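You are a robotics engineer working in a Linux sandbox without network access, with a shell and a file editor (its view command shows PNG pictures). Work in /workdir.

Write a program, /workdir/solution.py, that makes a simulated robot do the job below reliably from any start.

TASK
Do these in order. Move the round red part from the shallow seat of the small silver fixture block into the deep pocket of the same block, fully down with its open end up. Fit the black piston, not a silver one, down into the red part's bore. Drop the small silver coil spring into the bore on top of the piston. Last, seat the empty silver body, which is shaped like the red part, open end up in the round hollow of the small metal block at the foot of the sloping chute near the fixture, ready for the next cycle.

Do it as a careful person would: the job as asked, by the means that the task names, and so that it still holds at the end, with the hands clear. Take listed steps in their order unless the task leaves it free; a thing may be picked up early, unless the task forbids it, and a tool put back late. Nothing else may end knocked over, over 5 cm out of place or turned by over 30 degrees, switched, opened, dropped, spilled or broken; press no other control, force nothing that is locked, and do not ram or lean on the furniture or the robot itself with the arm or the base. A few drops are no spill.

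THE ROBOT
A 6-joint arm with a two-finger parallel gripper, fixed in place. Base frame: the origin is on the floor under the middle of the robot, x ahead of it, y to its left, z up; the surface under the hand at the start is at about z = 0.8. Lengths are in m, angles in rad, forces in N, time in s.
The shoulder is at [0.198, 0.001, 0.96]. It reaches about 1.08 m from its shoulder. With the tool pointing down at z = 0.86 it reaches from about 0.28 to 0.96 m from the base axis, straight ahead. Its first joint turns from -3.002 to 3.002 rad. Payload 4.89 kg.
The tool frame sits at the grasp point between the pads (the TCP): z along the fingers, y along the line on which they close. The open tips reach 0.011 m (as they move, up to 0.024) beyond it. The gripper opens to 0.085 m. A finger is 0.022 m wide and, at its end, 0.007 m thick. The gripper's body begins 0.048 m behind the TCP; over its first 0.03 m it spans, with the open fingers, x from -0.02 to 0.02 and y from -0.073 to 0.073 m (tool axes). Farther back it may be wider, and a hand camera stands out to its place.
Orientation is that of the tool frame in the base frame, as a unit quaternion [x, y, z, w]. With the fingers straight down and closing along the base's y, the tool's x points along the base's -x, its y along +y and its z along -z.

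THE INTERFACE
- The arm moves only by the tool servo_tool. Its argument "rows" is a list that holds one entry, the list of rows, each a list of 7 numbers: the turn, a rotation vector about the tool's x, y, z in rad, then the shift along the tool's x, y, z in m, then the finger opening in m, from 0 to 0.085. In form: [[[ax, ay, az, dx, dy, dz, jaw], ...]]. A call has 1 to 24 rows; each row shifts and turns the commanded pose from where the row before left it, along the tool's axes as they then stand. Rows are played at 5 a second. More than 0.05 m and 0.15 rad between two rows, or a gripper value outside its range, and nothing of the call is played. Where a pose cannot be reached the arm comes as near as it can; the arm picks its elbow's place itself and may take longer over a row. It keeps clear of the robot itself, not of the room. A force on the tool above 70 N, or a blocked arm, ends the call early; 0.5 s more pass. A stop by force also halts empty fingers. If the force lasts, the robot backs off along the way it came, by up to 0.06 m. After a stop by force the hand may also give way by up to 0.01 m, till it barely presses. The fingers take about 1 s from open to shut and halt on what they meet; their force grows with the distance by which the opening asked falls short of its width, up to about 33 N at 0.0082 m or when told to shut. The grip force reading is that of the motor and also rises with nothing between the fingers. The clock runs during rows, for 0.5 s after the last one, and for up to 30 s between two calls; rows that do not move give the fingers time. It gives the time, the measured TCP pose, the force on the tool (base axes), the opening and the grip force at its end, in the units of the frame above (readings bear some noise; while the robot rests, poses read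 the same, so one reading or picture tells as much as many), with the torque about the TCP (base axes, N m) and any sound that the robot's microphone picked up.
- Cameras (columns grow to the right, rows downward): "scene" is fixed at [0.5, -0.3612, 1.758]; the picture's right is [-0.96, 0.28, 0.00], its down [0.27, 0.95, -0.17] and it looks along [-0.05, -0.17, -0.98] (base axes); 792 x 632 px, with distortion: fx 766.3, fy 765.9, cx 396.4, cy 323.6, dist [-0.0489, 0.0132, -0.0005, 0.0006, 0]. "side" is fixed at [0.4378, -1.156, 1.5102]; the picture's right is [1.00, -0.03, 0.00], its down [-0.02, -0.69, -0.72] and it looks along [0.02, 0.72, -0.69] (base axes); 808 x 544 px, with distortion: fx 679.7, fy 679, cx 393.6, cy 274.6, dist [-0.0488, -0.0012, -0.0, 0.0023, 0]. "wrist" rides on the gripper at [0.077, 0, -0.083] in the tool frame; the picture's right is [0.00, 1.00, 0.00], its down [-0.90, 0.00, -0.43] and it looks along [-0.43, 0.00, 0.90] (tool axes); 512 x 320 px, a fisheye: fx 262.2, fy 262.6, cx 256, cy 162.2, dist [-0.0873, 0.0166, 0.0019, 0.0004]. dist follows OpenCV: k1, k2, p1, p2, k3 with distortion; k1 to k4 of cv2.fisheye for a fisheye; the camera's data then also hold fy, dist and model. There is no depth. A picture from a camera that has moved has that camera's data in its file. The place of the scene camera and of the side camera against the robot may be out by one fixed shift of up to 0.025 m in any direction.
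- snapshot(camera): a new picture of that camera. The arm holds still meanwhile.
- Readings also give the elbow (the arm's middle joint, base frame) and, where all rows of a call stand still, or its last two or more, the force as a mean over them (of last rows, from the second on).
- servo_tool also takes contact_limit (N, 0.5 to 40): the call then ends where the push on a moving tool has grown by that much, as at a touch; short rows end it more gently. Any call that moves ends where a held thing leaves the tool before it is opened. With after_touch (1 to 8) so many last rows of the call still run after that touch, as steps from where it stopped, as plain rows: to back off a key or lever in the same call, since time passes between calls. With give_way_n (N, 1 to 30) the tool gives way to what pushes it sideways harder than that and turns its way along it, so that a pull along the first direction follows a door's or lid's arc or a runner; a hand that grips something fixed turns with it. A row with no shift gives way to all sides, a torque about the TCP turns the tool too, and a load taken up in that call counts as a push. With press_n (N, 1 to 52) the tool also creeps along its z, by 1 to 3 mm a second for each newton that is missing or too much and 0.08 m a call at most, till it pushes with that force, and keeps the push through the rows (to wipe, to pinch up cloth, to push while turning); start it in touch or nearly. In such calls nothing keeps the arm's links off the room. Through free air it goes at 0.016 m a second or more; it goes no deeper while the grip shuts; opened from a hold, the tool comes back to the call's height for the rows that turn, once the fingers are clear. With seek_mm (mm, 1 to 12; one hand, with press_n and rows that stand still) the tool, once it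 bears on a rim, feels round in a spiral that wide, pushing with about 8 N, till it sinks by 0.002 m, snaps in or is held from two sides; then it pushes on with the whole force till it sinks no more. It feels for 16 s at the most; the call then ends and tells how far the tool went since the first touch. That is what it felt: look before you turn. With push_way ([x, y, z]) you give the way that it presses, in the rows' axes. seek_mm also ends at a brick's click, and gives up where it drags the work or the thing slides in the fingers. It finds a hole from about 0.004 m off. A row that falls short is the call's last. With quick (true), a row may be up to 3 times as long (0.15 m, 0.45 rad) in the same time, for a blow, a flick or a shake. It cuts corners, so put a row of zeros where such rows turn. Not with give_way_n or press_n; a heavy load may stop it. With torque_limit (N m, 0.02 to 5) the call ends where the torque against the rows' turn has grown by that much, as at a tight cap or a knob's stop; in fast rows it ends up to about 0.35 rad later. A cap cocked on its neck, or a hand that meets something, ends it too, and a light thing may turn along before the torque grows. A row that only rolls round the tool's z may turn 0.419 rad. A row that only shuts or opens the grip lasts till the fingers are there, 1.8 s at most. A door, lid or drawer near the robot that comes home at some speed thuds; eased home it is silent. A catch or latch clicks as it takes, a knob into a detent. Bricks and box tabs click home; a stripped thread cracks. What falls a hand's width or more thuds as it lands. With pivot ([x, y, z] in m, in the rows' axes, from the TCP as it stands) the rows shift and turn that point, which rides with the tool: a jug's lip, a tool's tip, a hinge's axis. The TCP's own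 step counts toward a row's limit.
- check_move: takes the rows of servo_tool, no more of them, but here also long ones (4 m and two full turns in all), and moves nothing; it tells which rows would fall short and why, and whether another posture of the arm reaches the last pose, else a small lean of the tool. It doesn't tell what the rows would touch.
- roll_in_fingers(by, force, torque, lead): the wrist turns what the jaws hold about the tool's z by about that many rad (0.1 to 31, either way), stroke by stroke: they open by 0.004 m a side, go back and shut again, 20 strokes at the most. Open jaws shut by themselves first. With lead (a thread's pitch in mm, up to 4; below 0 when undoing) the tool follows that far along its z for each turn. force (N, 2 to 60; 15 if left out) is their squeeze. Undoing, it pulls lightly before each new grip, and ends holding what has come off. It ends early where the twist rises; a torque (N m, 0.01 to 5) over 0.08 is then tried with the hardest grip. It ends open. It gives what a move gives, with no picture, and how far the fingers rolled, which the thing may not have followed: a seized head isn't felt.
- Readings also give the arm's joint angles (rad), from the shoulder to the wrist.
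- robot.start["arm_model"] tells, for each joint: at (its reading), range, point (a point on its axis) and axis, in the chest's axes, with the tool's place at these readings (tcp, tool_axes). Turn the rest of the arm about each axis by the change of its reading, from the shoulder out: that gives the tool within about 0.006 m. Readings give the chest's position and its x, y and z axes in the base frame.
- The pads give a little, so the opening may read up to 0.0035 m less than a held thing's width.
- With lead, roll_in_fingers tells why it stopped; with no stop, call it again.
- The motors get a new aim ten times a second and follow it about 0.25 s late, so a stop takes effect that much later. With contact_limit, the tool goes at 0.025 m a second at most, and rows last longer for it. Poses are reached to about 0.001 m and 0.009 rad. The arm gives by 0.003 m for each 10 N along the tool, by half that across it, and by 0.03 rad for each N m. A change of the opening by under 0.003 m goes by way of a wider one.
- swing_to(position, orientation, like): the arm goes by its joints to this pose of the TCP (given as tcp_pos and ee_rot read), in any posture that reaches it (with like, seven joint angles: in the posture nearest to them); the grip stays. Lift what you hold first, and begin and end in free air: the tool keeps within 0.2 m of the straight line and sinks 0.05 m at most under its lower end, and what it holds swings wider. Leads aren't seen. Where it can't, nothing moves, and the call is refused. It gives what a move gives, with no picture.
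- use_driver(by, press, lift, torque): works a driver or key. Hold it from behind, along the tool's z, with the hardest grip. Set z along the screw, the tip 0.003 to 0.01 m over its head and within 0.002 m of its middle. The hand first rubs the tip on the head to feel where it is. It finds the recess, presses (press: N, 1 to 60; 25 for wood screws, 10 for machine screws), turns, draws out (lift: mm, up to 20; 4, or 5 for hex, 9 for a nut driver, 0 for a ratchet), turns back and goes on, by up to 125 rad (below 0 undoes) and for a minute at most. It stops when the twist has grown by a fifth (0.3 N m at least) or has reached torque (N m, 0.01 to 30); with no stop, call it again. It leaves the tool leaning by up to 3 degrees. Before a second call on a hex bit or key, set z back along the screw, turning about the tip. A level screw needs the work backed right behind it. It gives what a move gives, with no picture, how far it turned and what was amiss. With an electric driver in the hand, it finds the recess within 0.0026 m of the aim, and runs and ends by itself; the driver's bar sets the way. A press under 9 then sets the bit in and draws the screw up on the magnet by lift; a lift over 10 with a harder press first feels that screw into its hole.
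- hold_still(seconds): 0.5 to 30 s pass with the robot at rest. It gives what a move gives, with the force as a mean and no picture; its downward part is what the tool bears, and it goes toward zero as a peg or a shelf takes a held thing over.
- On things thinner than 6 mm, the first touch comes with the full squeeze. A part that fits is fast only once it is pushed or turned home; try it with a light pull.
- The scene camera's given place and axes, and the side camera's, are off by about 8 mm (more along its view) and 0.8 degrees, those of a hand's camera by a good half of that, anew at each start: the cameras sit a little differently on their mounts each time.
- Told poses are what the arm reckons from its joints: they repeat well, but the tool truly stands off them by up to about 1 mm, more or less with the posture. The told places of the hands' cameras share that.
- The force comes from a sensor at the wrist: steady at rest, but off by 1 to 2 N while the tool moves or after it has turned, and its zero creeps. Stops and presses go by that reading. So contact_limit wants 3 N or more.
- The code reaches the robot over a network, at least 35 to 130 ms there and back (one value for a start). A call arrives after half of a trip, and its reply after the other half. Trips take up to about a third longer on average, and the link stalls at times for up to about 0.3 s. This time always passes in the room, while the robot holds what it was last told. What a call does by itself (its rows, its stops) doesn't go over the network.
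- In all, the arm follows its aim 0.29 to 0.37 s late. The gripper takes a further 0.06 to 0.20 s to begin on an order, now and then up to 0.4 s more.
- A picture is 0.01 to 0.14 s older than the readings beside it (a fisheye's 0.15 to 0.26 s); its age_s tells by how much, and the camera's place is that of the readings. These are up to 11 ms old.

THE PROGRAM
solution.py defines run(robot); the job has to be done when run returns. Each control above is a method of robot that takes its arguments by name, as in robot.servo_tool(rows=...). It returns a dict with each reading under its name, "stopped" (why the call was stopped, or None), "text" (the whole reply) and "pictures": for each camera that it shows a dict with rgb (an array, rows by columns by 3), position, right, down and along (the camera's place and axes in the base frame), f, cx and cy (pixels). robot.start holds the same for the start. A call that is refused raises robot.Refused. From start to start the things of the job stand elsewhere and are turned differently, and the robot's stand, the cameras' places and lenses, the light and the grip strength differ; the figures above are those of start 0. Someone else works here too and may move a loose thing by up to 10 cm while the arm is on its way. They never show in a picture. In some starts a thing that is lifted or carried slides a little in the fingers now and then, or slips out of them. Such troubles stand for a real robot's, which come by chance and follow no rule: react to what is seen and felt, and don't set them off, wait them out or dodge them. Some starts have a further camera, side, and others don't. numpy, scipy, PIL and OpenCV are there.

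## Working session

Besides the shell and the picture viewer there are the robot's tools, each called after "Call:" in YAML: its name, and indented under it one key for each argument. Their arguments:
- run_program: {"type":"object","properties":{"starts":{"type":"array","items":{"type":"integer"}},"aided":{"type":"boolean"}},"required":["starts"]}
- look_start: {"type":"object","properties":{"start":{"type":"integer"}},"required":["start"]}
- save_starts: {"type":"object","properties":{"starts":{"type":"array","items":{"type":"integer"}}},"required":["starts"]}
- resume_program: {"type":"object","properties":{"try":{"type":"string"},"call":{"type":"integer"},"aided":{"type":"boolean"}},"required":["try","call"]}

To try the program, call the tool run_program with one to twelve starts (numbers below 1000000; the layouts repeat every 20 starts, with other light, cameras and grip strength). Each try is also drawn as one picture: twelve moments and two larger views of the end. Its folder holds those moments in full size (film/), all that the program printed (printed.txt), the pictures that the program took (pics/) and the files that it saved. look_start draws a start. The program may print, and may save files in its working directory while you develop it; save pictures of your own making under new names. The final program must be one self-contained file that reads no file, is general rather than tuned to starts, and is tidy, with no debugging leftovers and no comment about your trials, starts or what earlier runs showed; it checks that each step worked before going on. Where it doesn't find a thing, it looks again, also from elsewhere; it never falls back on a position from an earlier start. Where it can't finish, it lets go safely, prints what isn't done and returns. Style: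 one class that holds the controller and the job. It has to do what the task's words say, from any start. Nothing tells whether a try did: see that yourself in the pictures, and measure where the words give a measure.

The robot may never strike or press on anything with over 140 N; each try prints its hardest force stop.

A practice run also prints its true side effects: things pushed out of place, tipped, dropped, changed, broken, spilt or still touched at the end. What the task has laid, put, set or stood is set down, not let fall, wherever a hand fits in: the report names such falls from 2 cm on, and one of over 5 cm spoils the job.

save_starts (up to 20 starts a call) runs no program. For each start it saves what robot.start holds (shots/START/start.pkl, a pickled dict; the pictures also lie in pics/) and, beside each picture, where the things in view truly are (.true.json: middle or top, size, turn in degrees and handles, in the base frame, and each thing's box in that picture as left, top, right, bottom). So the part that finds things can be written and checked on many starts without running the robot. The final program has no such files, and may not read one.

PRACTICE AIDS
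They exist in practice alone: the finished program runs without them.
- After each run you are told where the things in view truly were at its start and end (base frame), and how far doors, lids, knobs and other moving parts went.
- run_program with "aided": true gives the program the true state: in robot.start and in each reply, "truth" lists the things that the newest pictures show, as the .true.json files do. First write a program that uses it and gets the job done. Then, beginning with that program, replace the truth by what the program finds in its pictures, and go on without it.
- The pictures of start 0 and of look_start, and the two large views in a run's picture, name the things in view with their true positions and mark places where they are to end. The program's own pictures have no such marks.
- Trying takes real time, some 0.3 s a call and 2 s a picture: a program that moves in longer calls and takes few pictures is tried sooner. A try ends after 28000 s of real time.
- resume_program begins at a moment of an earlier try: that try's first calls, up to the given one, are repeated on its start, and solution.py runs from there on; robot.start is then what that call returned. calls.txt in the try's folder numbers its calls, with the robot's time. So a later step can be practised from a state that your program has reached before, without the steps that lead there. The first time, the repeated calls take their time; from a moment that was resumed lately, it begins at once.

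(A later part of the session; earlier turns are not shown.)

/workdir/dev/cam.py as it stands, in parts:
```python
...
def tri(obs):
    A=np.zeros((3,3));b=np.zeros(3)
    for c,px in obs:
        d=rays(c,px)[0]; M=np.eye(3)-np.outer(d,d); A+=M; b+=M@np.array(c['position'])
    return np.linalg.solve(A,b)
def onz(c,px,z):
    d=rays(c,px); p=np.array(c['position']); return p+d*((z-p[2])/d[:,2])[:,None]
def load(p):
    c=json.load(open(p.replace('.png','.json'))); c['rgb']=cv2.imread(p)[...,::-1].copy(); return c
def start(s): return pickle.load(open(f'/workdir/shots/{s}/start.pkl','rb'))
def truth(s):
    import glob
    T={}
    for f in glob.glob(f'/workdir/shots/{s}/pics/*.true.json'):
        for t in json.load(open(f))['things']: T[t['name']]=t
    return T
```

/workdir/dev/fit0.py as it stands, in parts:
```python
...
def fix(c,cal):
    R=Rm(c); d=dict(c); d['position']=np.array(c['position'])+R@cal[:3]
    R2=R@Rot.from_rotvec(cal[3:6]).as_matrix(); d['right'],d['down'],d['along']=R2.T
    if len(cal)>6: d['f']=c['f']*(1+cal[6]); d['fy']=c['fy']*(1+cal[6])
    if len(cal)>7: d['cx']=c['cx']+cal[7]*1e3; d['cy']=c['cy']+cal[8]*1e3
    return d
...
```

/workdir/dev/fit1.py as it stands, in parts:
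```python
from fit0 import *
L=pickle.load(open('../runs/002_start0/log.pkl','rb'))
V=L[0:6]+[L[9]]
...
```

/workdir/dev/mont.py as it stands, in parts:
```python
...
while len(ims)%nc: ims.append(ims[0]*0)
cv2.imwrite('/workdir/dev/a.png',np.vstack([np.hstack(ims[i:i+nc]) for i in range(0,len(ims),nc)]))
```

Call:
run_program:
  starts: [0]
  aided: true

```text
start 0: the program ran to its end; ended at 117 s after 113 calls; force stops 0; side effects: none; picture: runs/003_start0/film.png
truly, at the start (base frame, m): red disc part middle [0.57, -0.647, 0.839], turned -135.0 degrees; deep fixture pocket top [0.604, -0.614, 0.814], turned -135.0 degrees; wide plastic piston middle [0.567, -0.269, 0.809], turned 54.0 degrees; bore of the red disc part top [0.57, -0.647, 0.829], turned -135.0 degrees; coil spring middle [0.221, -0.678, 0.806], turned -124.0 degrees; wide-bore cylinder body middle [0.198, -0.738, 0.812], turned -34.0 degrees; pick-up nest top [0.703, -0.538, 0.83], turned 9.0 degrees; upper coils middle [0.221, -0.678, 0.814], slid to 0.0 (shut 0.0, open 0.008)
truly, at the end (base frame, m): red disc part middle [0.604, -0.613, 0.826], turned -145.0 degrees; deep fixture pocket top [0.604, -0.614, 0.814], turned -135.0 degrees; wide plastic piston middle [0.604, -0.614, 0.825], turned 63.0 degrees; bore of the red disc part top [0.604, -0.613, 0.816], turned -145.0 degrees; coil spring middle [0.605, -0.615, 0.825], turned -124.0 degrees; wide-bore cylinder body middle [0.372, -0.52, 0.812], turned -6.0 degrees; pick-up nest top [0.703, -0.538, 0.83], turned 9.0 degrees; upper coils middle [0.605, -0.615, 0.833], slid to 0.0 (shut 0.0, open 0.008); clamp knob middle [0.842, -0.495, 0.818], turned to 0.0 degrees (shut 0.0, open 180.0);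 slotted stop bar middle [0.872, -0.465, 0.806], slid to 0.0 (shut 0.0, open 0.04); narrow aluminium piston middle [0.457, -0.351, 0.809], turned -135.0 degrees; spring feeder slide middle [0.457, -0.774, 0.826], slid to 0.0 (shut 0.0, open 0.066); height probe middle [0.976, -0.311, 0.897], slid to 0.0 (shut 0.0, open 0.064); end cap middle [0.549, -0.936, 0.918], turned -135.0 degrees; end cap middle [0.549, -0.936, 0.927], turned -135.0 degrees; end cap middle [0.549, -0.936, 0.91], turned -135.0 degrees
truly, parts that move: upper coils slides from 0 (shut) to 8 (open) mm: 0 at the start, 0 to 0.1 on the way, 0 at the end; spring feeder slide slides from 0 (shut) to 66 (open) mm: 0 at the start, 0 to 0 on the way, 0 at the end; clamp knob turns from 0 (shut) to 180 (open) degrees: 0 at the start, 0 to 0 on the way, 0 at the end; slotted stop bar slides from 0 (shut) to 40 (open) mm: 0 at the start, 0 to 0 on the way, 0 at the end; height probe slides from 0 (shut) to 64 (open) mm: 0 at the start, 0 to 0 on the way, 0 at the end; cap pusher slides from 0 (shut) to 83 (open) mm: 0 at the start, 0 to 0 on the way, 0 at the end
9, -0.02] open 0.0599 0.2 t 92.4 None []
go [ 0.198 -0.738  0.87 ] err mm [0.1 0.  0.7] rot mrad [ 0.8  1.8 -0.5] F [0.5, -0.3, 0.5] [0.03, 0.06, -0.02] open 0.0599 0.0 t 93.8 None []
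go [ 0.198 -0.738  0.87 ] err mm [ 0.1  0.  -0.8] rot mrad [ 0.8  1.8 -0.5] F [0.6, -0.1, 0.7] [0.0, 0.07, 0.0] open 0.0599 0.0 t 95.0 None []
go [ 0.198 -0.738  0.87 ] err mm [0.1 0.  0.5] rot mrad [-3.1 -7.4 -0.5] F [0.7, -0.2, 0.6] [0.04, 0.07, 0.01] open 0.0599 0.1 t 96.1 None []
go [ 0.198 -0.738  0.836] err mm [-0.4 -0.1 -0.2] rot mrad [-1.1  2.6 -0.5] F [-0.2, -0.1, 0.3] [0.01, -0.01, 0.02] open 0.0599 0.1 t 98.5 None []
grip [0.1976, -0.7381, 0.8359] [-0.3, -0.3, 0.5] [0.02, -0.03, 0.0] 0.0396 28.8 None
go [ 0.198 -0.738  0.93 ] err mm [-0.6  0.4  0.5] rot mrad [-1.1  2.6 -0.5] F [0.0, -0.2, -0.5] [0.0, 0.0, -0.01] open 0.0396 29.1 t 101.9 None []
go [ 0.5147 -0.3494  0.93  ] err mm [-38.1 -47.1   0. ] rot mrad [   2.     0.2 -109.1] F [2.6, -3.3, 0.6] [0.4, 0.41, 0.0] open 0.03 0.1 t 105.1 stopped in row 14: the held thing left the tool; the commanded pose is now the measured one []
go [ 0.7047 -0.5378  0.93  ] err mm [-6.2 -6.9  0.9] rot mrad [ -2.   -0.2 -12.9] F [3.7, -1.7, 1.5] [0.22, 0.55, 0.01] open 0.03 0.1 t 107.5 None []
go [ 0.7047 -0.5378  0.88  ] err mm [ 0.6 -0.3  0.3] rot mrad [-2.2  1.8  1.1] F [3.9, -2.5, 1.6] [0.33, 0.56, 0.02] open 0.03 0.1 t 108.8 None []
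go [ 0.7047 -0.5378  0.88  ] err mm [-0.2  0.1  0.3] rot mrad [-2.  -0.2 -0.9] F [4.3, -2.2, 1.6] [0.29, 0.63, 0.0] open 0.03 0.0 t 109.9 None []
go [ 0.7047 -0.5378  0.88  ] err mm [-0.1  0.2  0.2] rot mrad [-2.  -0.2 -0.9] F [4.2, -2.5, 1.5] [0.32, 0.61, 0.0] open 0.03 0.1 t 111.1 None []
go [ 0.7047 -0.5378  0.862 ] err mm [-0.1 -0.1  0.1] rot mrad [ 6.1 -1.5  1.1] F [-0.6, 0.4, 1.3] [-0.04, -0.07, 0.01] open 0.03 0.0 t 113.5 None []
t: 113.5
tcp_pos: [0.7046, -0.5379, 0.8621]
ee_rot: [-0.079, 0.997, 0.003, 0.001]
wrist_force: [-0.6, 0.4, 1.3]
wrist_torque: [-0.04, -0.07, 0.01]
opening: 0.03
finger_force: 0.0
joint angles: [-0.857, 0.967, 0.0, 0.853, 1.817, 1.566, -1.016]
elbow: [0.2939, -0.26, 1.2008]
joints allow a turn about the tool's z of: [4.014, -1.92]
chest position: [0.0001, -0.0001, 0.9599]
chest axes: [[1.0, 0.0, 0.0], [0.0, 1.0, 0.0], [0.0, 0.0, 1.0]]
grip [0.7046, -0.5379, 0.8621] [-0.4, 0.2, 0.3] [0.0, -0.09, 0.0] 0.0522 0.0 None
go [ 0.7047 -0.5378  0.92  ] err mm [ 0.   0.  -0.1] rot mrad [-2.  -0.2  1.1] F [-0.4, 0.6, -0.4] [-0.06, -0.07, -0.01] open 0.0522 0.1 t 116.9 None []
```

```bash
cd /workdir; grep -vE '^(tcp_pos|ee_rot|wrist_|opening|finger_f|joint|elbow|chest|t:)' runs/003_start0/printed.txt | sed 's/ None \[\]//; s/err mm//; s/rot mrad//' | head -78
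```

```text
go [ 0.415  -0.4491  1.    ]  [ 0.1 -0.2 -0.4]  [ 0.8  1.8 -3.1] F [-3.8, 1.3, -0.6] [-0.18, -0.54, 0.0] open 0.0525 0.0 t 2.4
go [ 0.5706 -0.6471  0.95  ]  [0.1 1.  0.7]  [ 1.1 -2.6  1.4] F [-3.5, 2.2, -0.8] [-0.32, -0.48, 0.0] open 0.0525 0.1 t 4.7
go [ 0.5703 -0.6468  0.885 ]  [ 0.2 -0.9  0.8]  [ 1.1 -2.6  1.4] F [-2.8, 2.1, -0.2] [-0.3, -0.39, 0.01] open 0.0525 0.0 t 6.1
go [ 0.5703 -0.6468  0.885 ]  [-0.2  0.  -0.5]  [-1.5 -3.7  1.4] F [-2.8, 2.0, -0.9] [-0.26, -0.39, 0.01] open 0.0525 0.0 t 7.2
go [ 0.5703 -0.6468  0.885 ]  [-0.1  0.1 -0.5]  [-7.7  7.5  1.4] F [-3.0, 1.9, -0.6] [-0.26, -0.42, 0.01] open 0.0525 0.1 t 8.3
go [ 0.5703 -0.6468  0.885 ]  [-0.   0.2  0.6]  [ 6.   4.  -7.6] F [-3.1, 2.2, -0.6] [-0.29, -0.44, 0.0] open 0.0525 0.0 t 9.5
go [ 0.5703 -0.6468  0.885 ]  [ 1.1 -0.3 -0.2]  [ 2.9 -3.4  1.4] F [-3.2, 2.3, -0.4] [-0.32, -0.43, -0.02] open 0.0525 0.0 t 10.6
grip [0.5714, -0.6471, 0.8848] [-3.3, 2.1, -0.4] [-0.28, -0.45, -0.03] 0.0525 0.1 None
grip [0.5714, -0.6471, 0.8848] [-3.1, 2.4, -0.3] [-0.32, -0.43, -0.02] 0.0525 0.0 None
go [ 0.5703 -0.6468  0.868 ]  [-0.6  0.2  0.2]  [-5.2 -2.2  1.4] F [-0.1, -0.1, 0.1] [0.02, -0.04, 0.01] open 0.0525 0.1 t 14.6
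grip [0.5698, -0.6465, 0.8683] [-0.2, -0.3, 0.3] [0.04, -0.06, 0.0] 0.04 29.0 None
go [ 0.5706 -0.6471  0.885 ]  [ 0.1 -0.5 -0.2]  [3.4 2.9 1.4] F [0.4, -0.4, -0.8] [0.03, 0.06, -0.02] open 0.04 28.7 t 17.4
go [ 0.6042 -0.6135  0.876 ]  [-0.1 -0.5  0.2]  [0.8 1.8 1.4] F [-0.2, -0.5, -0.9] [0.08, -0.03, 0.0] open 0.04 28.3 t 18.8
go [ 0.6042 -0.6135  0.876 ]  [0.1 0.5 0.1]  [0.8 1.8 1.4] F [-0.4, -0.7, -0.5] [0.11, -0.08, 0.0] open 0.04 29.0 t 19.9
go [ 0.6042 -0.6135  0.876 ]  [-0.3  0.  -0.2]  [-3.1 -7.4  1.4] F [-0.4, -0.9, -0.6] [0.13, -0.07, 0.01] open 0.04 29.0 t 21.1
go [ 0.6042 -0.6135  0.85  ]  [0.1 0.1 5.5]  [ 0.8  1.8 -6.8] F [0.3, 0.3, 0.6] [-0.13, 0.03, 0.03] open 0.0396 28.9 t 23.7 stopped in row 10: the force on the tool changed by as much as was asked; the commanded pose now lies on the row's line, as far along as the tool got []
stopped in row 10: the force on the tool changed by as much as was asked; the commanded pose now lies on the row's line, as far along as the tool got
grip [0.6043, -0.6134, 0.8555] [0.3, 0.6, 0.0] [-0.1, 0.05, 0.03] 0.0522 0.0 None
go [ 0.6042 -0.6135  0.9   ]  [-0.2 -0.2 -0.2]  [0. 0. 4.] F [0.0, 0.8, -1.0] [-0.09, 0.01, -0.01] open 0.0522 0.1 t 26.6
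[ 0.603 -0.615  0.826]
go [ 0.6042 -0.6135  0.93  ]  [0.  0.  0.1]  [ 0.   0.  -6.8] F [0.1, 0.8, -0.5] [-0.1, 0.01, 0.02] open 0.0522 0.0 t 27.9
go [ 0.567 -0.269  0.93 ]  [-0.1  0.3 -0.7]  [-5.2 -2.2  4. ] F [0.3, 0.2, 0.4] [0.0, 0.04, 0.01] open 0.03 0.2 t 30.9
go [ 0.567 -0.269  0.87 ]  [-0.8 -0.1  0.1]  [6. 4. 4.] F [0.1, 0.4, 0.2] [-0.06, 0.0, 0.02] open 0.03 0.0 t 32.2
go [ 0.567 -0.269  0.87 ]  [-0.1  0.  -0.1]  [-5.2 -2.2 -5. ] F [-0.1, 0.0, 0.1] [0.0, -0.02, 0.0] open 0.03 0.0 t 33.5
go [ 0.567 -0.269  0.85 ]  [ 0.2 -0.4 -0.2]  [ 5.2  2.2 -0.5] F [0.3, 0.7, 0.1] [-0.07, 0.05, 0.02] open 0.03 0.0 t 34.7
go [ 0.567 -0.269  0.85 ]  [ 0.3 -0.3  0. ]  [ 3.4  2.9 -0.5] F [0.2, 0.5, 0.1] [-0.06, 0.05, 0.0] open 0.03 0.1 t 35.8
go [ 0.567 -0.269  0.85 ]  [-0.1  0.7 -0.2]  [-7.8 -3.2 -0.5] F [-0.3, 0.8, 0.5] [-0.1, -0.06, 0.01] open 0.03 0.1 t 37.0
go [ 0.567 -0.269  0.836]  [-0.4 -0.1  0.2]  [ 1.4 -7.1 -0.5] F [0.7, -0.3, -0.1] [0.02, 0.12, -0.01] open 0.03 0.1 t 38.5
grip [0.5665, -0.2689, 0.8361] [0.9, -0.6, 0.0] [0.08, 0.14, 0.01] 0.0081 32.8 None
go [ 0.567 -0.269  0.93 ]  [0.1 0.  0.1]  [ 1.1 -2.6  1.4] F [0.5, -0.4, -0.1] [0.06, 0.07, 0.01] open 0.0081 32.8 t 41.9
go [ 0.6042 -0.6135  0.93  ]  [-0.5 -0.7  0.7]  [-3.7  1.5 -0.5] F [0.0, 0.6, -0.5] [-0.1, 0.03, 0.01] open 0.0081 32.9 t 44.7
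go [ 0.6042 -0.6135  0.879 ]  [0.3 0.4 0.5]  [ 1.1 -2.6 -0.5] F [0.4, -0.1, -0.4] [0.02, 0.06, 0.0] open 0.0081 32.4 t 46.2
go [ 0.6042 -0.6135  0.879 ]  [ 0.2 -0.5 -0.7]  [ 5.5 -2.3 -0.5] F [0.8, -0.1, -0.3] [0.02, 0.1, -0.01] open 0.0081 33.3 t 47.3
go [ 0.6042 -0.6135  0.879 ]  [ 0.3 -0.2  0.6]  [-3.7  1.5 -0.5] F [0.6, 0.1, -0.7] [-0.03, 0.1, -0.01] open 0.0081 33.4 t 48.5
[ 0.604 -0.614  0.853]
go [ 0.6042 -0.6135  0.857 ]  [-0.4  0.1  2.2]  [-3.7  1.5 -0.5] F [0.2, -0.6, 1.0] [0.05, -0.01, 0.02] open 0.0081 33.1 t 51.2 stopped in row 9: the force on the tool changed by as much as was asked; the commanded pose now lies on the row's line, as far along as the tool got []
stopped in row 9: the force on the tool changed by as much as was asked; the commanded pose now lies on the row's line, as far along as the tool got
[ 0.603 -0.614  0.833]
go [ 0.6038 -0.6134  0.8612]  [-0.1  0.   0.1]  [-3.7  1.5 -0.5] F [-0.2, 0.4, 0.4] [-0.04, -0.02, -0.01] open 0.0081 32.6 t 52.5
grip [0.6034, -0.6138, 0.8631] [-1.1, -0.2, 3.4] [-0.03, -0.02, 0.01] 0.0163 0.1 None
go [ 0.6042 -0.6135  0.9   ]  [ 0.4  0.4 -1.5]  [ 3.7 -1.5 -0.5] F [-0.5, 0.4, -0.6] [-0.04, -0.05, 0.03] open 0.0163 0.0 t 55.2
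go [ 0.6395 -0.6489  0.9   ]  [-0.3  0.3 -0.2]  [ 3.7 -1.5 -0.5] F [-0.4, 0.0, 0.3] [0.0, -0.06, 0.01] open 0.0163 0.1 t 56.5
[ 0.604 -0.614  0.825]
go [ 0.6042 -0.6135  0.93  ]  [ 0.1 -0.2 -0.2]  [-4.5 -0.3 -0.5] F [-0.3, 0.0, -0.1] [0.02, -0.04, 0.01] open 0.0163 0.1 t 58.0
go [ 0.221 -0.678  0.93 ]  [ 0.  -1.5  0.1]  [5.2 2.2 1.4] F [0.2, 0.3, 0.2] [-0.04, 0.02, -0.01] open 0.0355 0.0 t 61.0
go [ 0.221 -0.678  0.87 ]  [-0.4  0.1  0.5]  [-6.  -4.   1.4] F [0.1, -0.6, 0.5] [0.1, 0.02, -0.01] open 0.0352 0.0 t 62.4
go [ 0.221 -0.678  0.87 ]  [ 0.7 -0.4 -0.4]  [3.4 2.9 1.4] F [-0.1, -0.2, 0.2] [0.01, 0.0, 0.01] open 0.0352 0.1 t 63.6
go [ 0.221 -0.678  0.85 ]  [-0.4 -0.2  0. ]  [5.2 2.2 1.4] F [-0.4, 0.3, 0.5] [-0.03, -0.07, 0.01] open 0.0352 0.1 t 64.8
go [ 0.221 -0.678  0.85 ]  [-0.4 -0.2 -0.1]  [-7.8 -3.2 -6.8] F [-0.3, 0.1, 0.4] [-0.01, -0.06, 0.01] open 0.0355 0.0 t 65.9
go [ 0.221 -0.678  0.85 ]  [ 0.7  0.6 -0.1]  [4.1 4.8 1.4] F [0.0, -0.2, 0.8] [0.02, -0.02, 0.0] open 0.0355 0.1 t 67.0
go [ 0.221 -0.678  0.836]  [0.4 0.  0.3]  [ 1.4 -7.1  1.4] F [0.2, 0.2, -0.3] [-0.04, 0.03, 0.0] open 0.0352 0.0 t 68.6
grip [0.2205, -0.6779, 0.8365] [0.1, 0.4, -0.2] [-0.05, 0.03, -0.01] 0.0155 18.9 None
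go [ 0.221 -0.678  0.93 ]  [ 0.2  0.  -0.2]  [-4.8  4.1  1.4] F [-0.3, 0.5, -1.1] [-0.07, -0.03, -0.01] open 0.0155 18.6 t 72.7
go [ 0.6042 -0.6135  0.93  ]  [ 0.4 -0.2  0.6]  [ 2.9 -3.4  1.4] F [-0.4, -0.2, -0.1] [0.02, -0.06, 0.0] open 0.0155 19.4 t 75.7
go [ 0.6042 -0.6135  0.879 ]  [ 0.1 -0.1  0.2]  [-4.5 -0.3 -0.5] F [-0.3, 0.5, -0.3] [-0.07, -0.04, 0.01] open 0.0155 19.1 t 77.0
go [ 0.6042 -0.6135  0.879 ]  [ 0.1 -0.3  0.2]  [ 2.9 -3.4 -0.5] F [-0.2, 0.4, -0.5] [-0.06, -0.02, 0.0] open 0.0155 18.8 t 78.2
go [ 0.6042 -0.6135  0.879 ]  [-1.1  0.1  0.3]  [-3.2  7.8 -0.5] F [-0.6, 0.3, -0.9] [-0.03, -0.07, 0.0] open 0.0155 18.8 t 79.3
[ 0.603 -0.615  0.85 ]
go [ 0.6042 -0.6135  0.857 ]  [ 0.2 -0.3  6.1]  [ 2.9 -3.4 -0.5] F [0.7, -0.8, 1.6] [0.03, 0.05, 0.01] open 0.0155 18.9 t 81.6 stopped in row 8: the force on the tool changed by as much as was asked; the commanded pose now lies on the row's line, as far along as the tool got []
stopped in row 8: the force on the tool changed by as much as was asked; the commanded pose now lies on the row's line, as far along as the tool got
[ 0.605 -0.615  0.834]
go [ 0.6044 -0.6138  0.8651]  [-0.2  0.5  0.1]  [ 3.7 -1.5 -0.5] F [0.9, -0.6, 0.2] [0.1, 0.12, -0.02] open 0.0155 19.1 t 82.9
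grip [0.6042, -0.6132, 0.8652] [0.3, -0.3, -0.1] [0.04, 0.05, -0.03] 0.0241 0.1 None
go [ 0.6042 -0.6135  0.9   ]  [ 0.2 -0.5  0. ]  [ 5.5 -2.3 -0.5] F [0.6, -0.2, 0.2] [0.02, 0.07, 0.0] open 0.0241 0.0 t 85.4
go [ 0.6395 -0.6489  0.9   ]  [ 0.2 -0.1  0. ]  [-1.1  2.6 -0.5] F [-0.1, 0.1, 0.2] [-0.02, -0.02, -0.02] open 0.0241 0.1 t 86.7
[ 0.605 -0.615  0.825]
go [ 0.4274 -0.4367  0.93  ]  [-0.   0.5 -0.7]  [-3.7  1.5 -0.5] F [0.5, -0.5, 0.7] [0.06, 0.06, 0.0] open 0.0241 0.2 t 89.4
go [ 0.198 -0.738  0.93 ]  [-0.3 -0.3 -1.5]  [ 3.7 -1.5 -0.5] F [0.8, 0.3, 0.3] [-0.05, 0.09, -0.02] open 0.0599 0.2 t 92.4
go [ 0.198 -0.738  0.87 ]  [0.1 0.  0.7]  [ 0.8  1.8 -0.5] F [0.5, -0.3, 0.5] [0.03, 0.06, -0.02] open 0.0599 0.0 t 93.8
go [ 0.198 -0.738  0.87 ]  [ 0.1  0.  -0.8]  [ 0.8  1.8 -0.5] F [0.6, -0.1, 0.7] [0.0, 0.07, 0.0] open 0.0599 0.0 t 95.0
go [ 0.198 -0.738  0.87 ]  [0.1 0.  0.5]  [-3.1 -7.4 -0.5] F [0.7, -0.2, 0.6] [0.04, 0.07, 0.01] open 0.0599 0.1 t 96.1
go [ 0.198 -0.738  0.836]  [-0.4 -0.1 -0.2]  [-1.1  2.6 -0.5] F [-0.2, -0.1, 0.3] [0.01, -0.01, 0.02] open 0.0599 0.1 t 98.5
grip [0.1976, -0.7381, 0.8359] [-0.3, -0.3, 0.5] [0.02, -0.03, 0.0] 0.0396 28.8 None
go [ 0.198 -0.738  0.93 ]  [-0.6  0.4  0.5]  [-1.1  2.6 -0.5] F [0.0, -0.2, -0.5] [0.0, 0.0, -0.01] open 0.0396 29.1 t 101.9
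go [ 0.5147 -0.3494  0.93  ]  [-38.1 -47.1   0. ]  [   2.     0.2 -109.1] F [2.6, -3.3, 0.6] [0.4, 0.41, 0.0] open 0.03 0.1 t 105.1 stopped in row 14: the held thing left the tool; the commanded pose is now the measured one []
go [ 0.7047 -0.5378  0.93  ]  [-6.2 -6.9  0.9]  [ -2.   -0.2 -12.9] F [3.7, -1.7, 1.5] [0.22, 0.55, 0.01] open 0.03 0.1 t 107.5
go [ 0.7047 -0.5378  0.88  ]  [ 0.6 -0.3  0.3]  [-2.2  1.8  1.1] F [3.9, -2.5, 1.6] [0.33, 0.56, 0.02] open 0.03 0.1 t 108.8
go [ 0.7047 -0.5378  0.88  ]  [-0.2  0.1  0.3]  [-2.  -0.2 -0.9] F [4.3, -2.2, 1.6] [0.29, 0.63, 0.0] open 0.03 0.0 t 109.9
```

View /workdir/runs/003_start0/film.png

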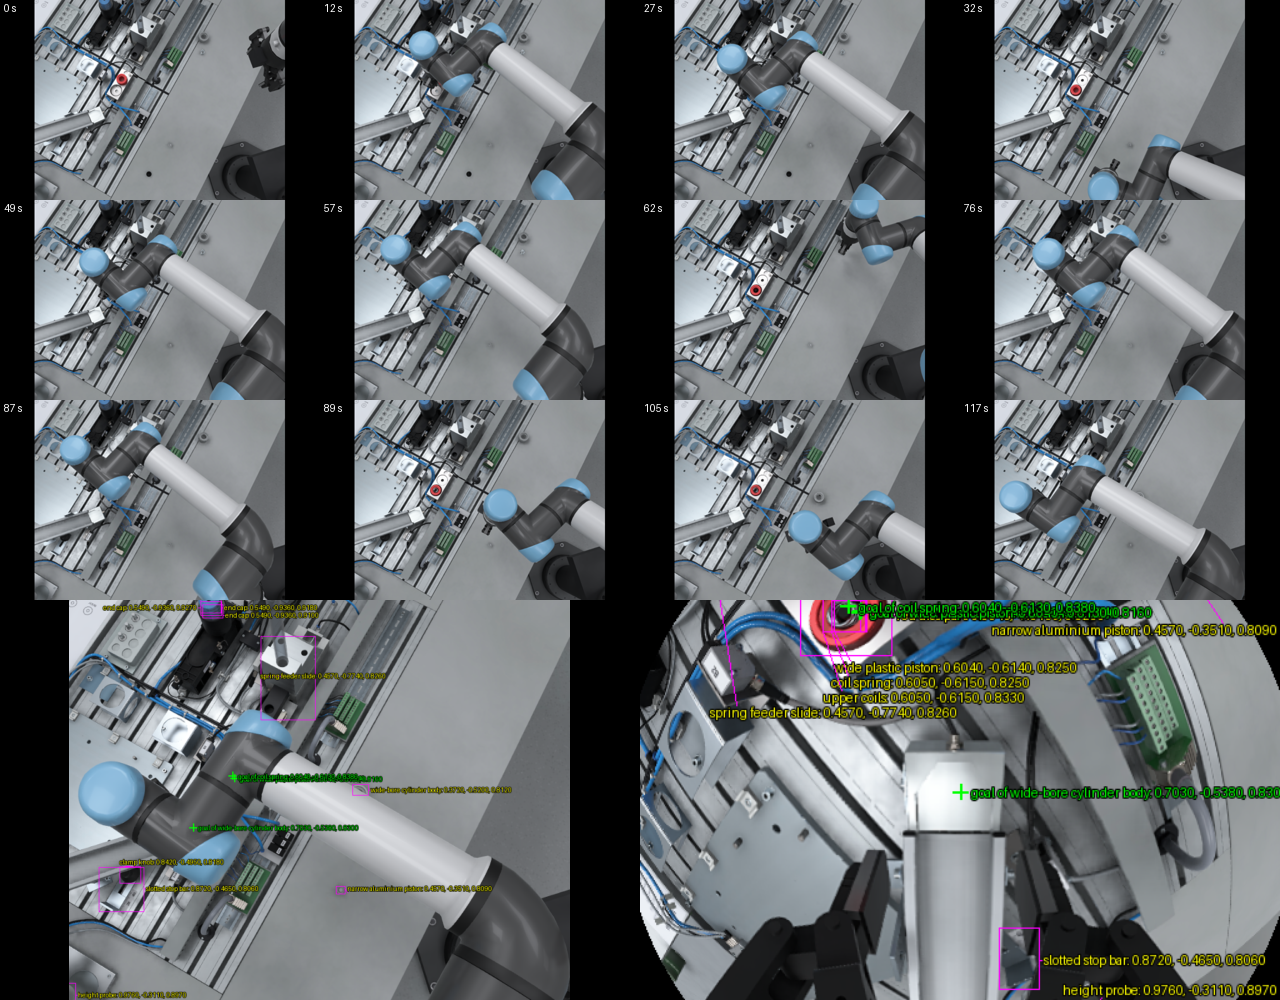

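```bash
cd /workdir; cat > dev/crops.py <<'E'
import sys,pickle,cv2,numpy as np
L=[c for c in pickle.load(open(sys.argv[1]+'/log.pkl','rb'))]
ims=[]
for i,c in enumerate(L):
    if c['rgb'].shape[0]!=320: continue
    im=cv2.resize(c['rgb'][100:270,186:326,::-1],None,fx=2.3,fy=2.3,interpolation=cv2.INTER_CUBIC).copy()
    cv2.putText(im,f"{i} {c.get('tag')}",(5,20),0,.6,(0,255,255),1); ims.append(im)
nc=6
ims=ims[1:25]
while len(ims)%nc: ims.append(ims[0]*0)
cv2.imwrite('/workdir/dev/a.png',np.vstack([np.hstack(ims[i:i+nc]) for i in range(0,len(ims),nc)]))
E
python3 dev/crops.py runs/003_start0
```

```text
(no output)
```

View /workdir/dev/a.png

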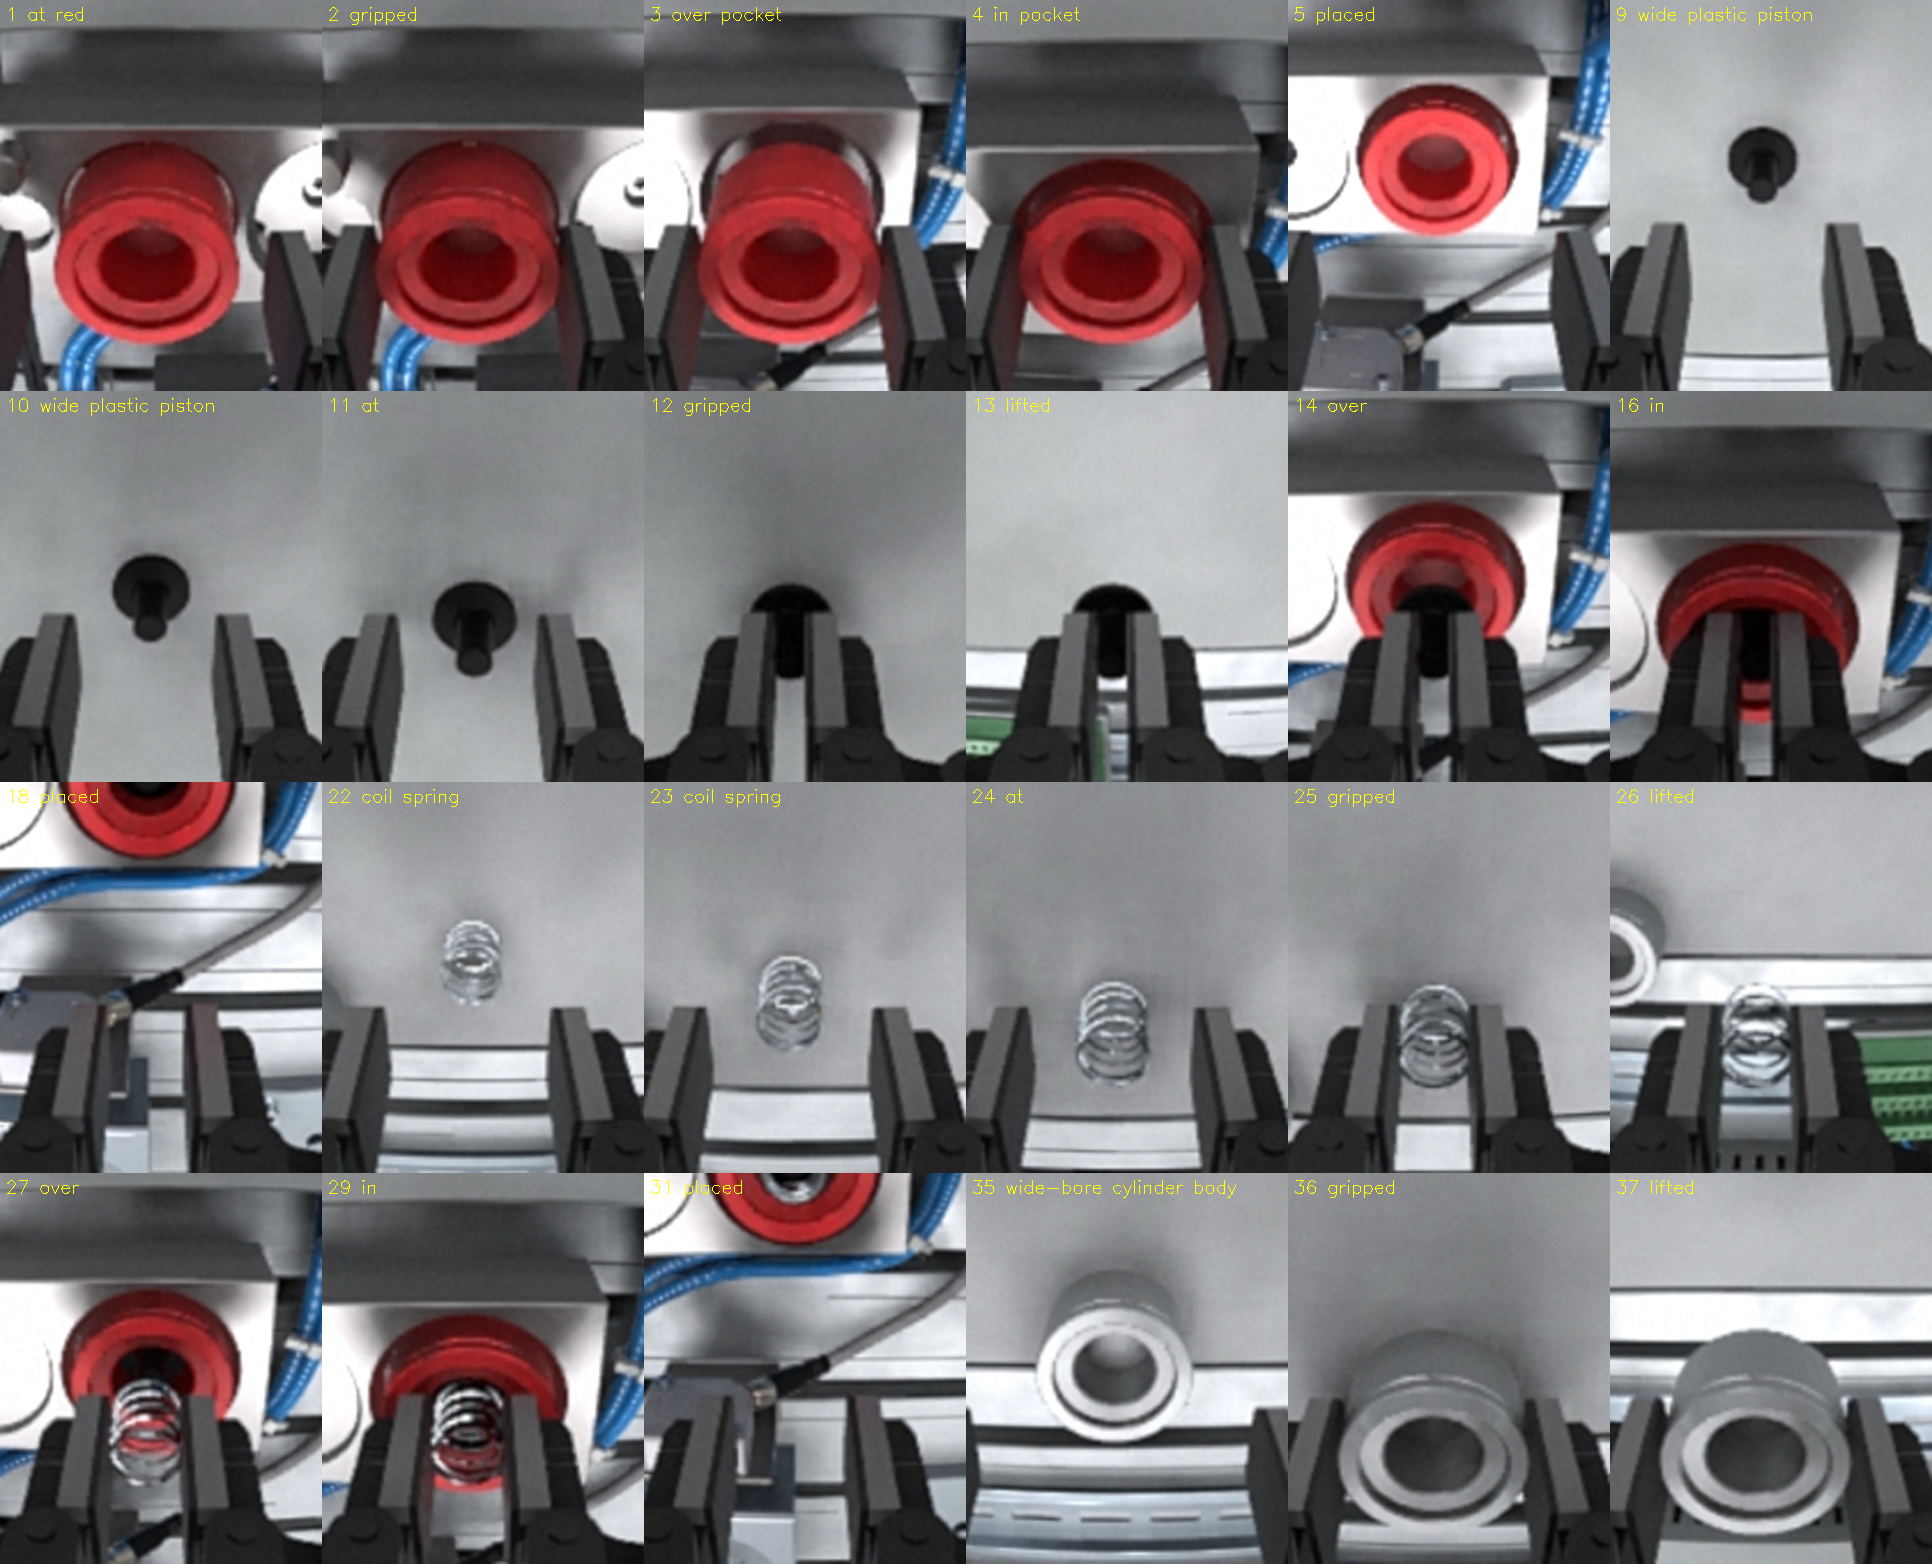

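```bash
cd /workdir/dev; cat > m.py <<'E'
from fit0 import *
L=pickle.load(open('../runs/002_start0/log.pkl','rb'))
for i,c in enumerate(L):
    print(i,c['tag'],c['tcp_pos'],[t['centre'] for t in c['truth'] if t['name'].startswith('wide pl')])
cal=np.load('cal0.npy')
def st(P): return (Rot.from_euler('z',-np.pi/4).apply(P-[.5706,-.6471,.8])).round(3)
def T(*o): return st(tri([(fix(L[i],cal),(np.array(q)+.5)/s-.5) for i,q,s in o]))
print('duct gap near',T((1,(1242-921,140),1.8),(3,(1179-921,756-576),1.8)),'far',T((1,(1241-921,88),1.8),(3,(1176-921,668-576),1.8)))
print('B2',T((1,(1357-921,363),1.8),(4,(661,1514-1152),1.8),(5,(1458-921,1281-1152),1.8)))
print('pin',T((2,(406,727-576),1.8),(3,(1212-921,850-576),1.8),(5,(1499-921,1537-1152),1.8)))
print('hose Y',T((1,(1508-921,150),1.8),(4,(275,1260-1152),1.8),(0,(540,440),1.8)))
print('plate',st(onz(fix(L[0],cal),np.array([(362,272),(40,274),(818,274)])/1.8,.8)))
p=start(0)['pictures']
print('table edge',st(onz(p['scene'],[(720,215),(510,630),(243,622),(590,0)],.805)), st(onz(p['side'],[(528,69),(0,376)],.8)))
for s in range(20):
    print(s,st(np.array(start(s)['tcp_pos'])-np.array(truth(s)['red disc part']['centre'])*[1,1,0]+[.5706,-.6471,0]),end='; ')
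E
python3 m.py; cat ../runs/003_start0/calls.txt | sed -n '98,106p' | cut -c1-250
```

```text
0 far [0.4144, -0.4492, 1.0499] [[0.567, -0.269, 0.809]]
1 mid [0.5916, -0.625, 1.0001] [[0.567, -0.269, 0.809]]
2 fix195 [0.5874, -0.6295, 0.8994] [[0.567, -0.269, 0.809]]
3 fix135 [0.5877, -0.6295, 0.8999] [[0.567, -0.269, 0.809]]
4 fix45 [0.5879, -0.6294, 0.8999] [[0.567, -0.269, 0.809]]
5 fix-30 [0.5879, -0.6294, 0.9] [[0.567, -0.269, 0.809]]
6 side [0.5879, -0.6294, 0.9] [[0.567, -0.269, 0.809]]
7 nest100 [0.7024, -0.5379, 0.9] [[0.567, -0.269, 0.809]]
8 nest189 [0.7025, -0.5377, 0.9002] [[0.567, -0.269, 0.809]]
9 nest260 [0.7032, -0.5381, 0.8996] [[0.567, -0.269, 0.809]]
10 side [0.7032, -0.5381, 0.8996] [[0.567, -0.269, 0.809]]
11 wide plastic piston [0.5669, -0.2686, 0.95] [[0.567, -0.269, 0.809]]
12 wide plastic piston [0.5667, -0.2687, 0.86] [[0.475, -0.304, 0.809]]
13 coil spring [0.2196, -0.6772, 0.9507] [[0.475, -0.304, 0.809]]
14 coil spring [0.2203, -0.6777, 0.8597] [[0.475, -0.304, 0.809]]
15 wide-bore cylinder body [0.1977, -0.7381, 0.949] [[0.475, -0.304, 0.809]]
16 wide-bore cylinder body [0.1981, -0.7375, 0.8608] [[0.475, -0.304, 0.809]]
duct gap near [-0.041  0.052  0.039] far [-0.042  0.082  0.032]
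B2 [ 0.02  -0.071  0.063]
pin [-0.032  0.018  0.039]
hose Y [0.1   0.051 0.048]
plate [[-0.043  0.186  0.   ]
 [-0.469  0.194  0.   ]
 [ 0.405  0.189  0.   ]]
table edge [[-0.326  0.472  0.005]
 [ 0.264  0.467  0.005]
 [ 0.409  0.185  0.005]
 [-0.522  0.186  0.005]] [[ 0.781  0.485  0.   ]
 [-0.415  0.493  0.   ]]
0 [-0.144  0.38   0.359]; 1 [-0.111  0.317  0.285]; 2 [-0.208  0.475  0.322]; 3 [-0.238  0.415  0.287]; 4 [0.38  0.451 0.313]; 5 [0.24  0.421 0.275]; 6 [-0.472  0.403  0.242]; 7 [-0.079  0.383  0.301]; 8 [-0.458  0.383  0.242]; 9 [-0.087  0.444  0.267]; 10 [-0.055  0.4    0.28 ]; 11 [0.176 0.369 0.292]; 12 [-0.233  0.341  0.289]; 13 [0.231 0.346 0.265]; 14 [0.38  0.351 0.324]; 15 [0.061 0.303 0.298]; 16 [0.325 0.261 0.305]; 17 [0.105 0.34  0.31 ]; 18 [-0.063  0.474  0.371]; 19 [0.39  0.412 0.362]; 98 98.5 s servo_tool
99 100.3 s servo_tool
100 100.3 s snapshot
101 101.9 s servo_tool
102 101.9 s snapshot
103 105.1 s servo_tool
104 107.5 s servo_tool
105 108.8 s servo_tool
106 109.9 s servo_tool
```

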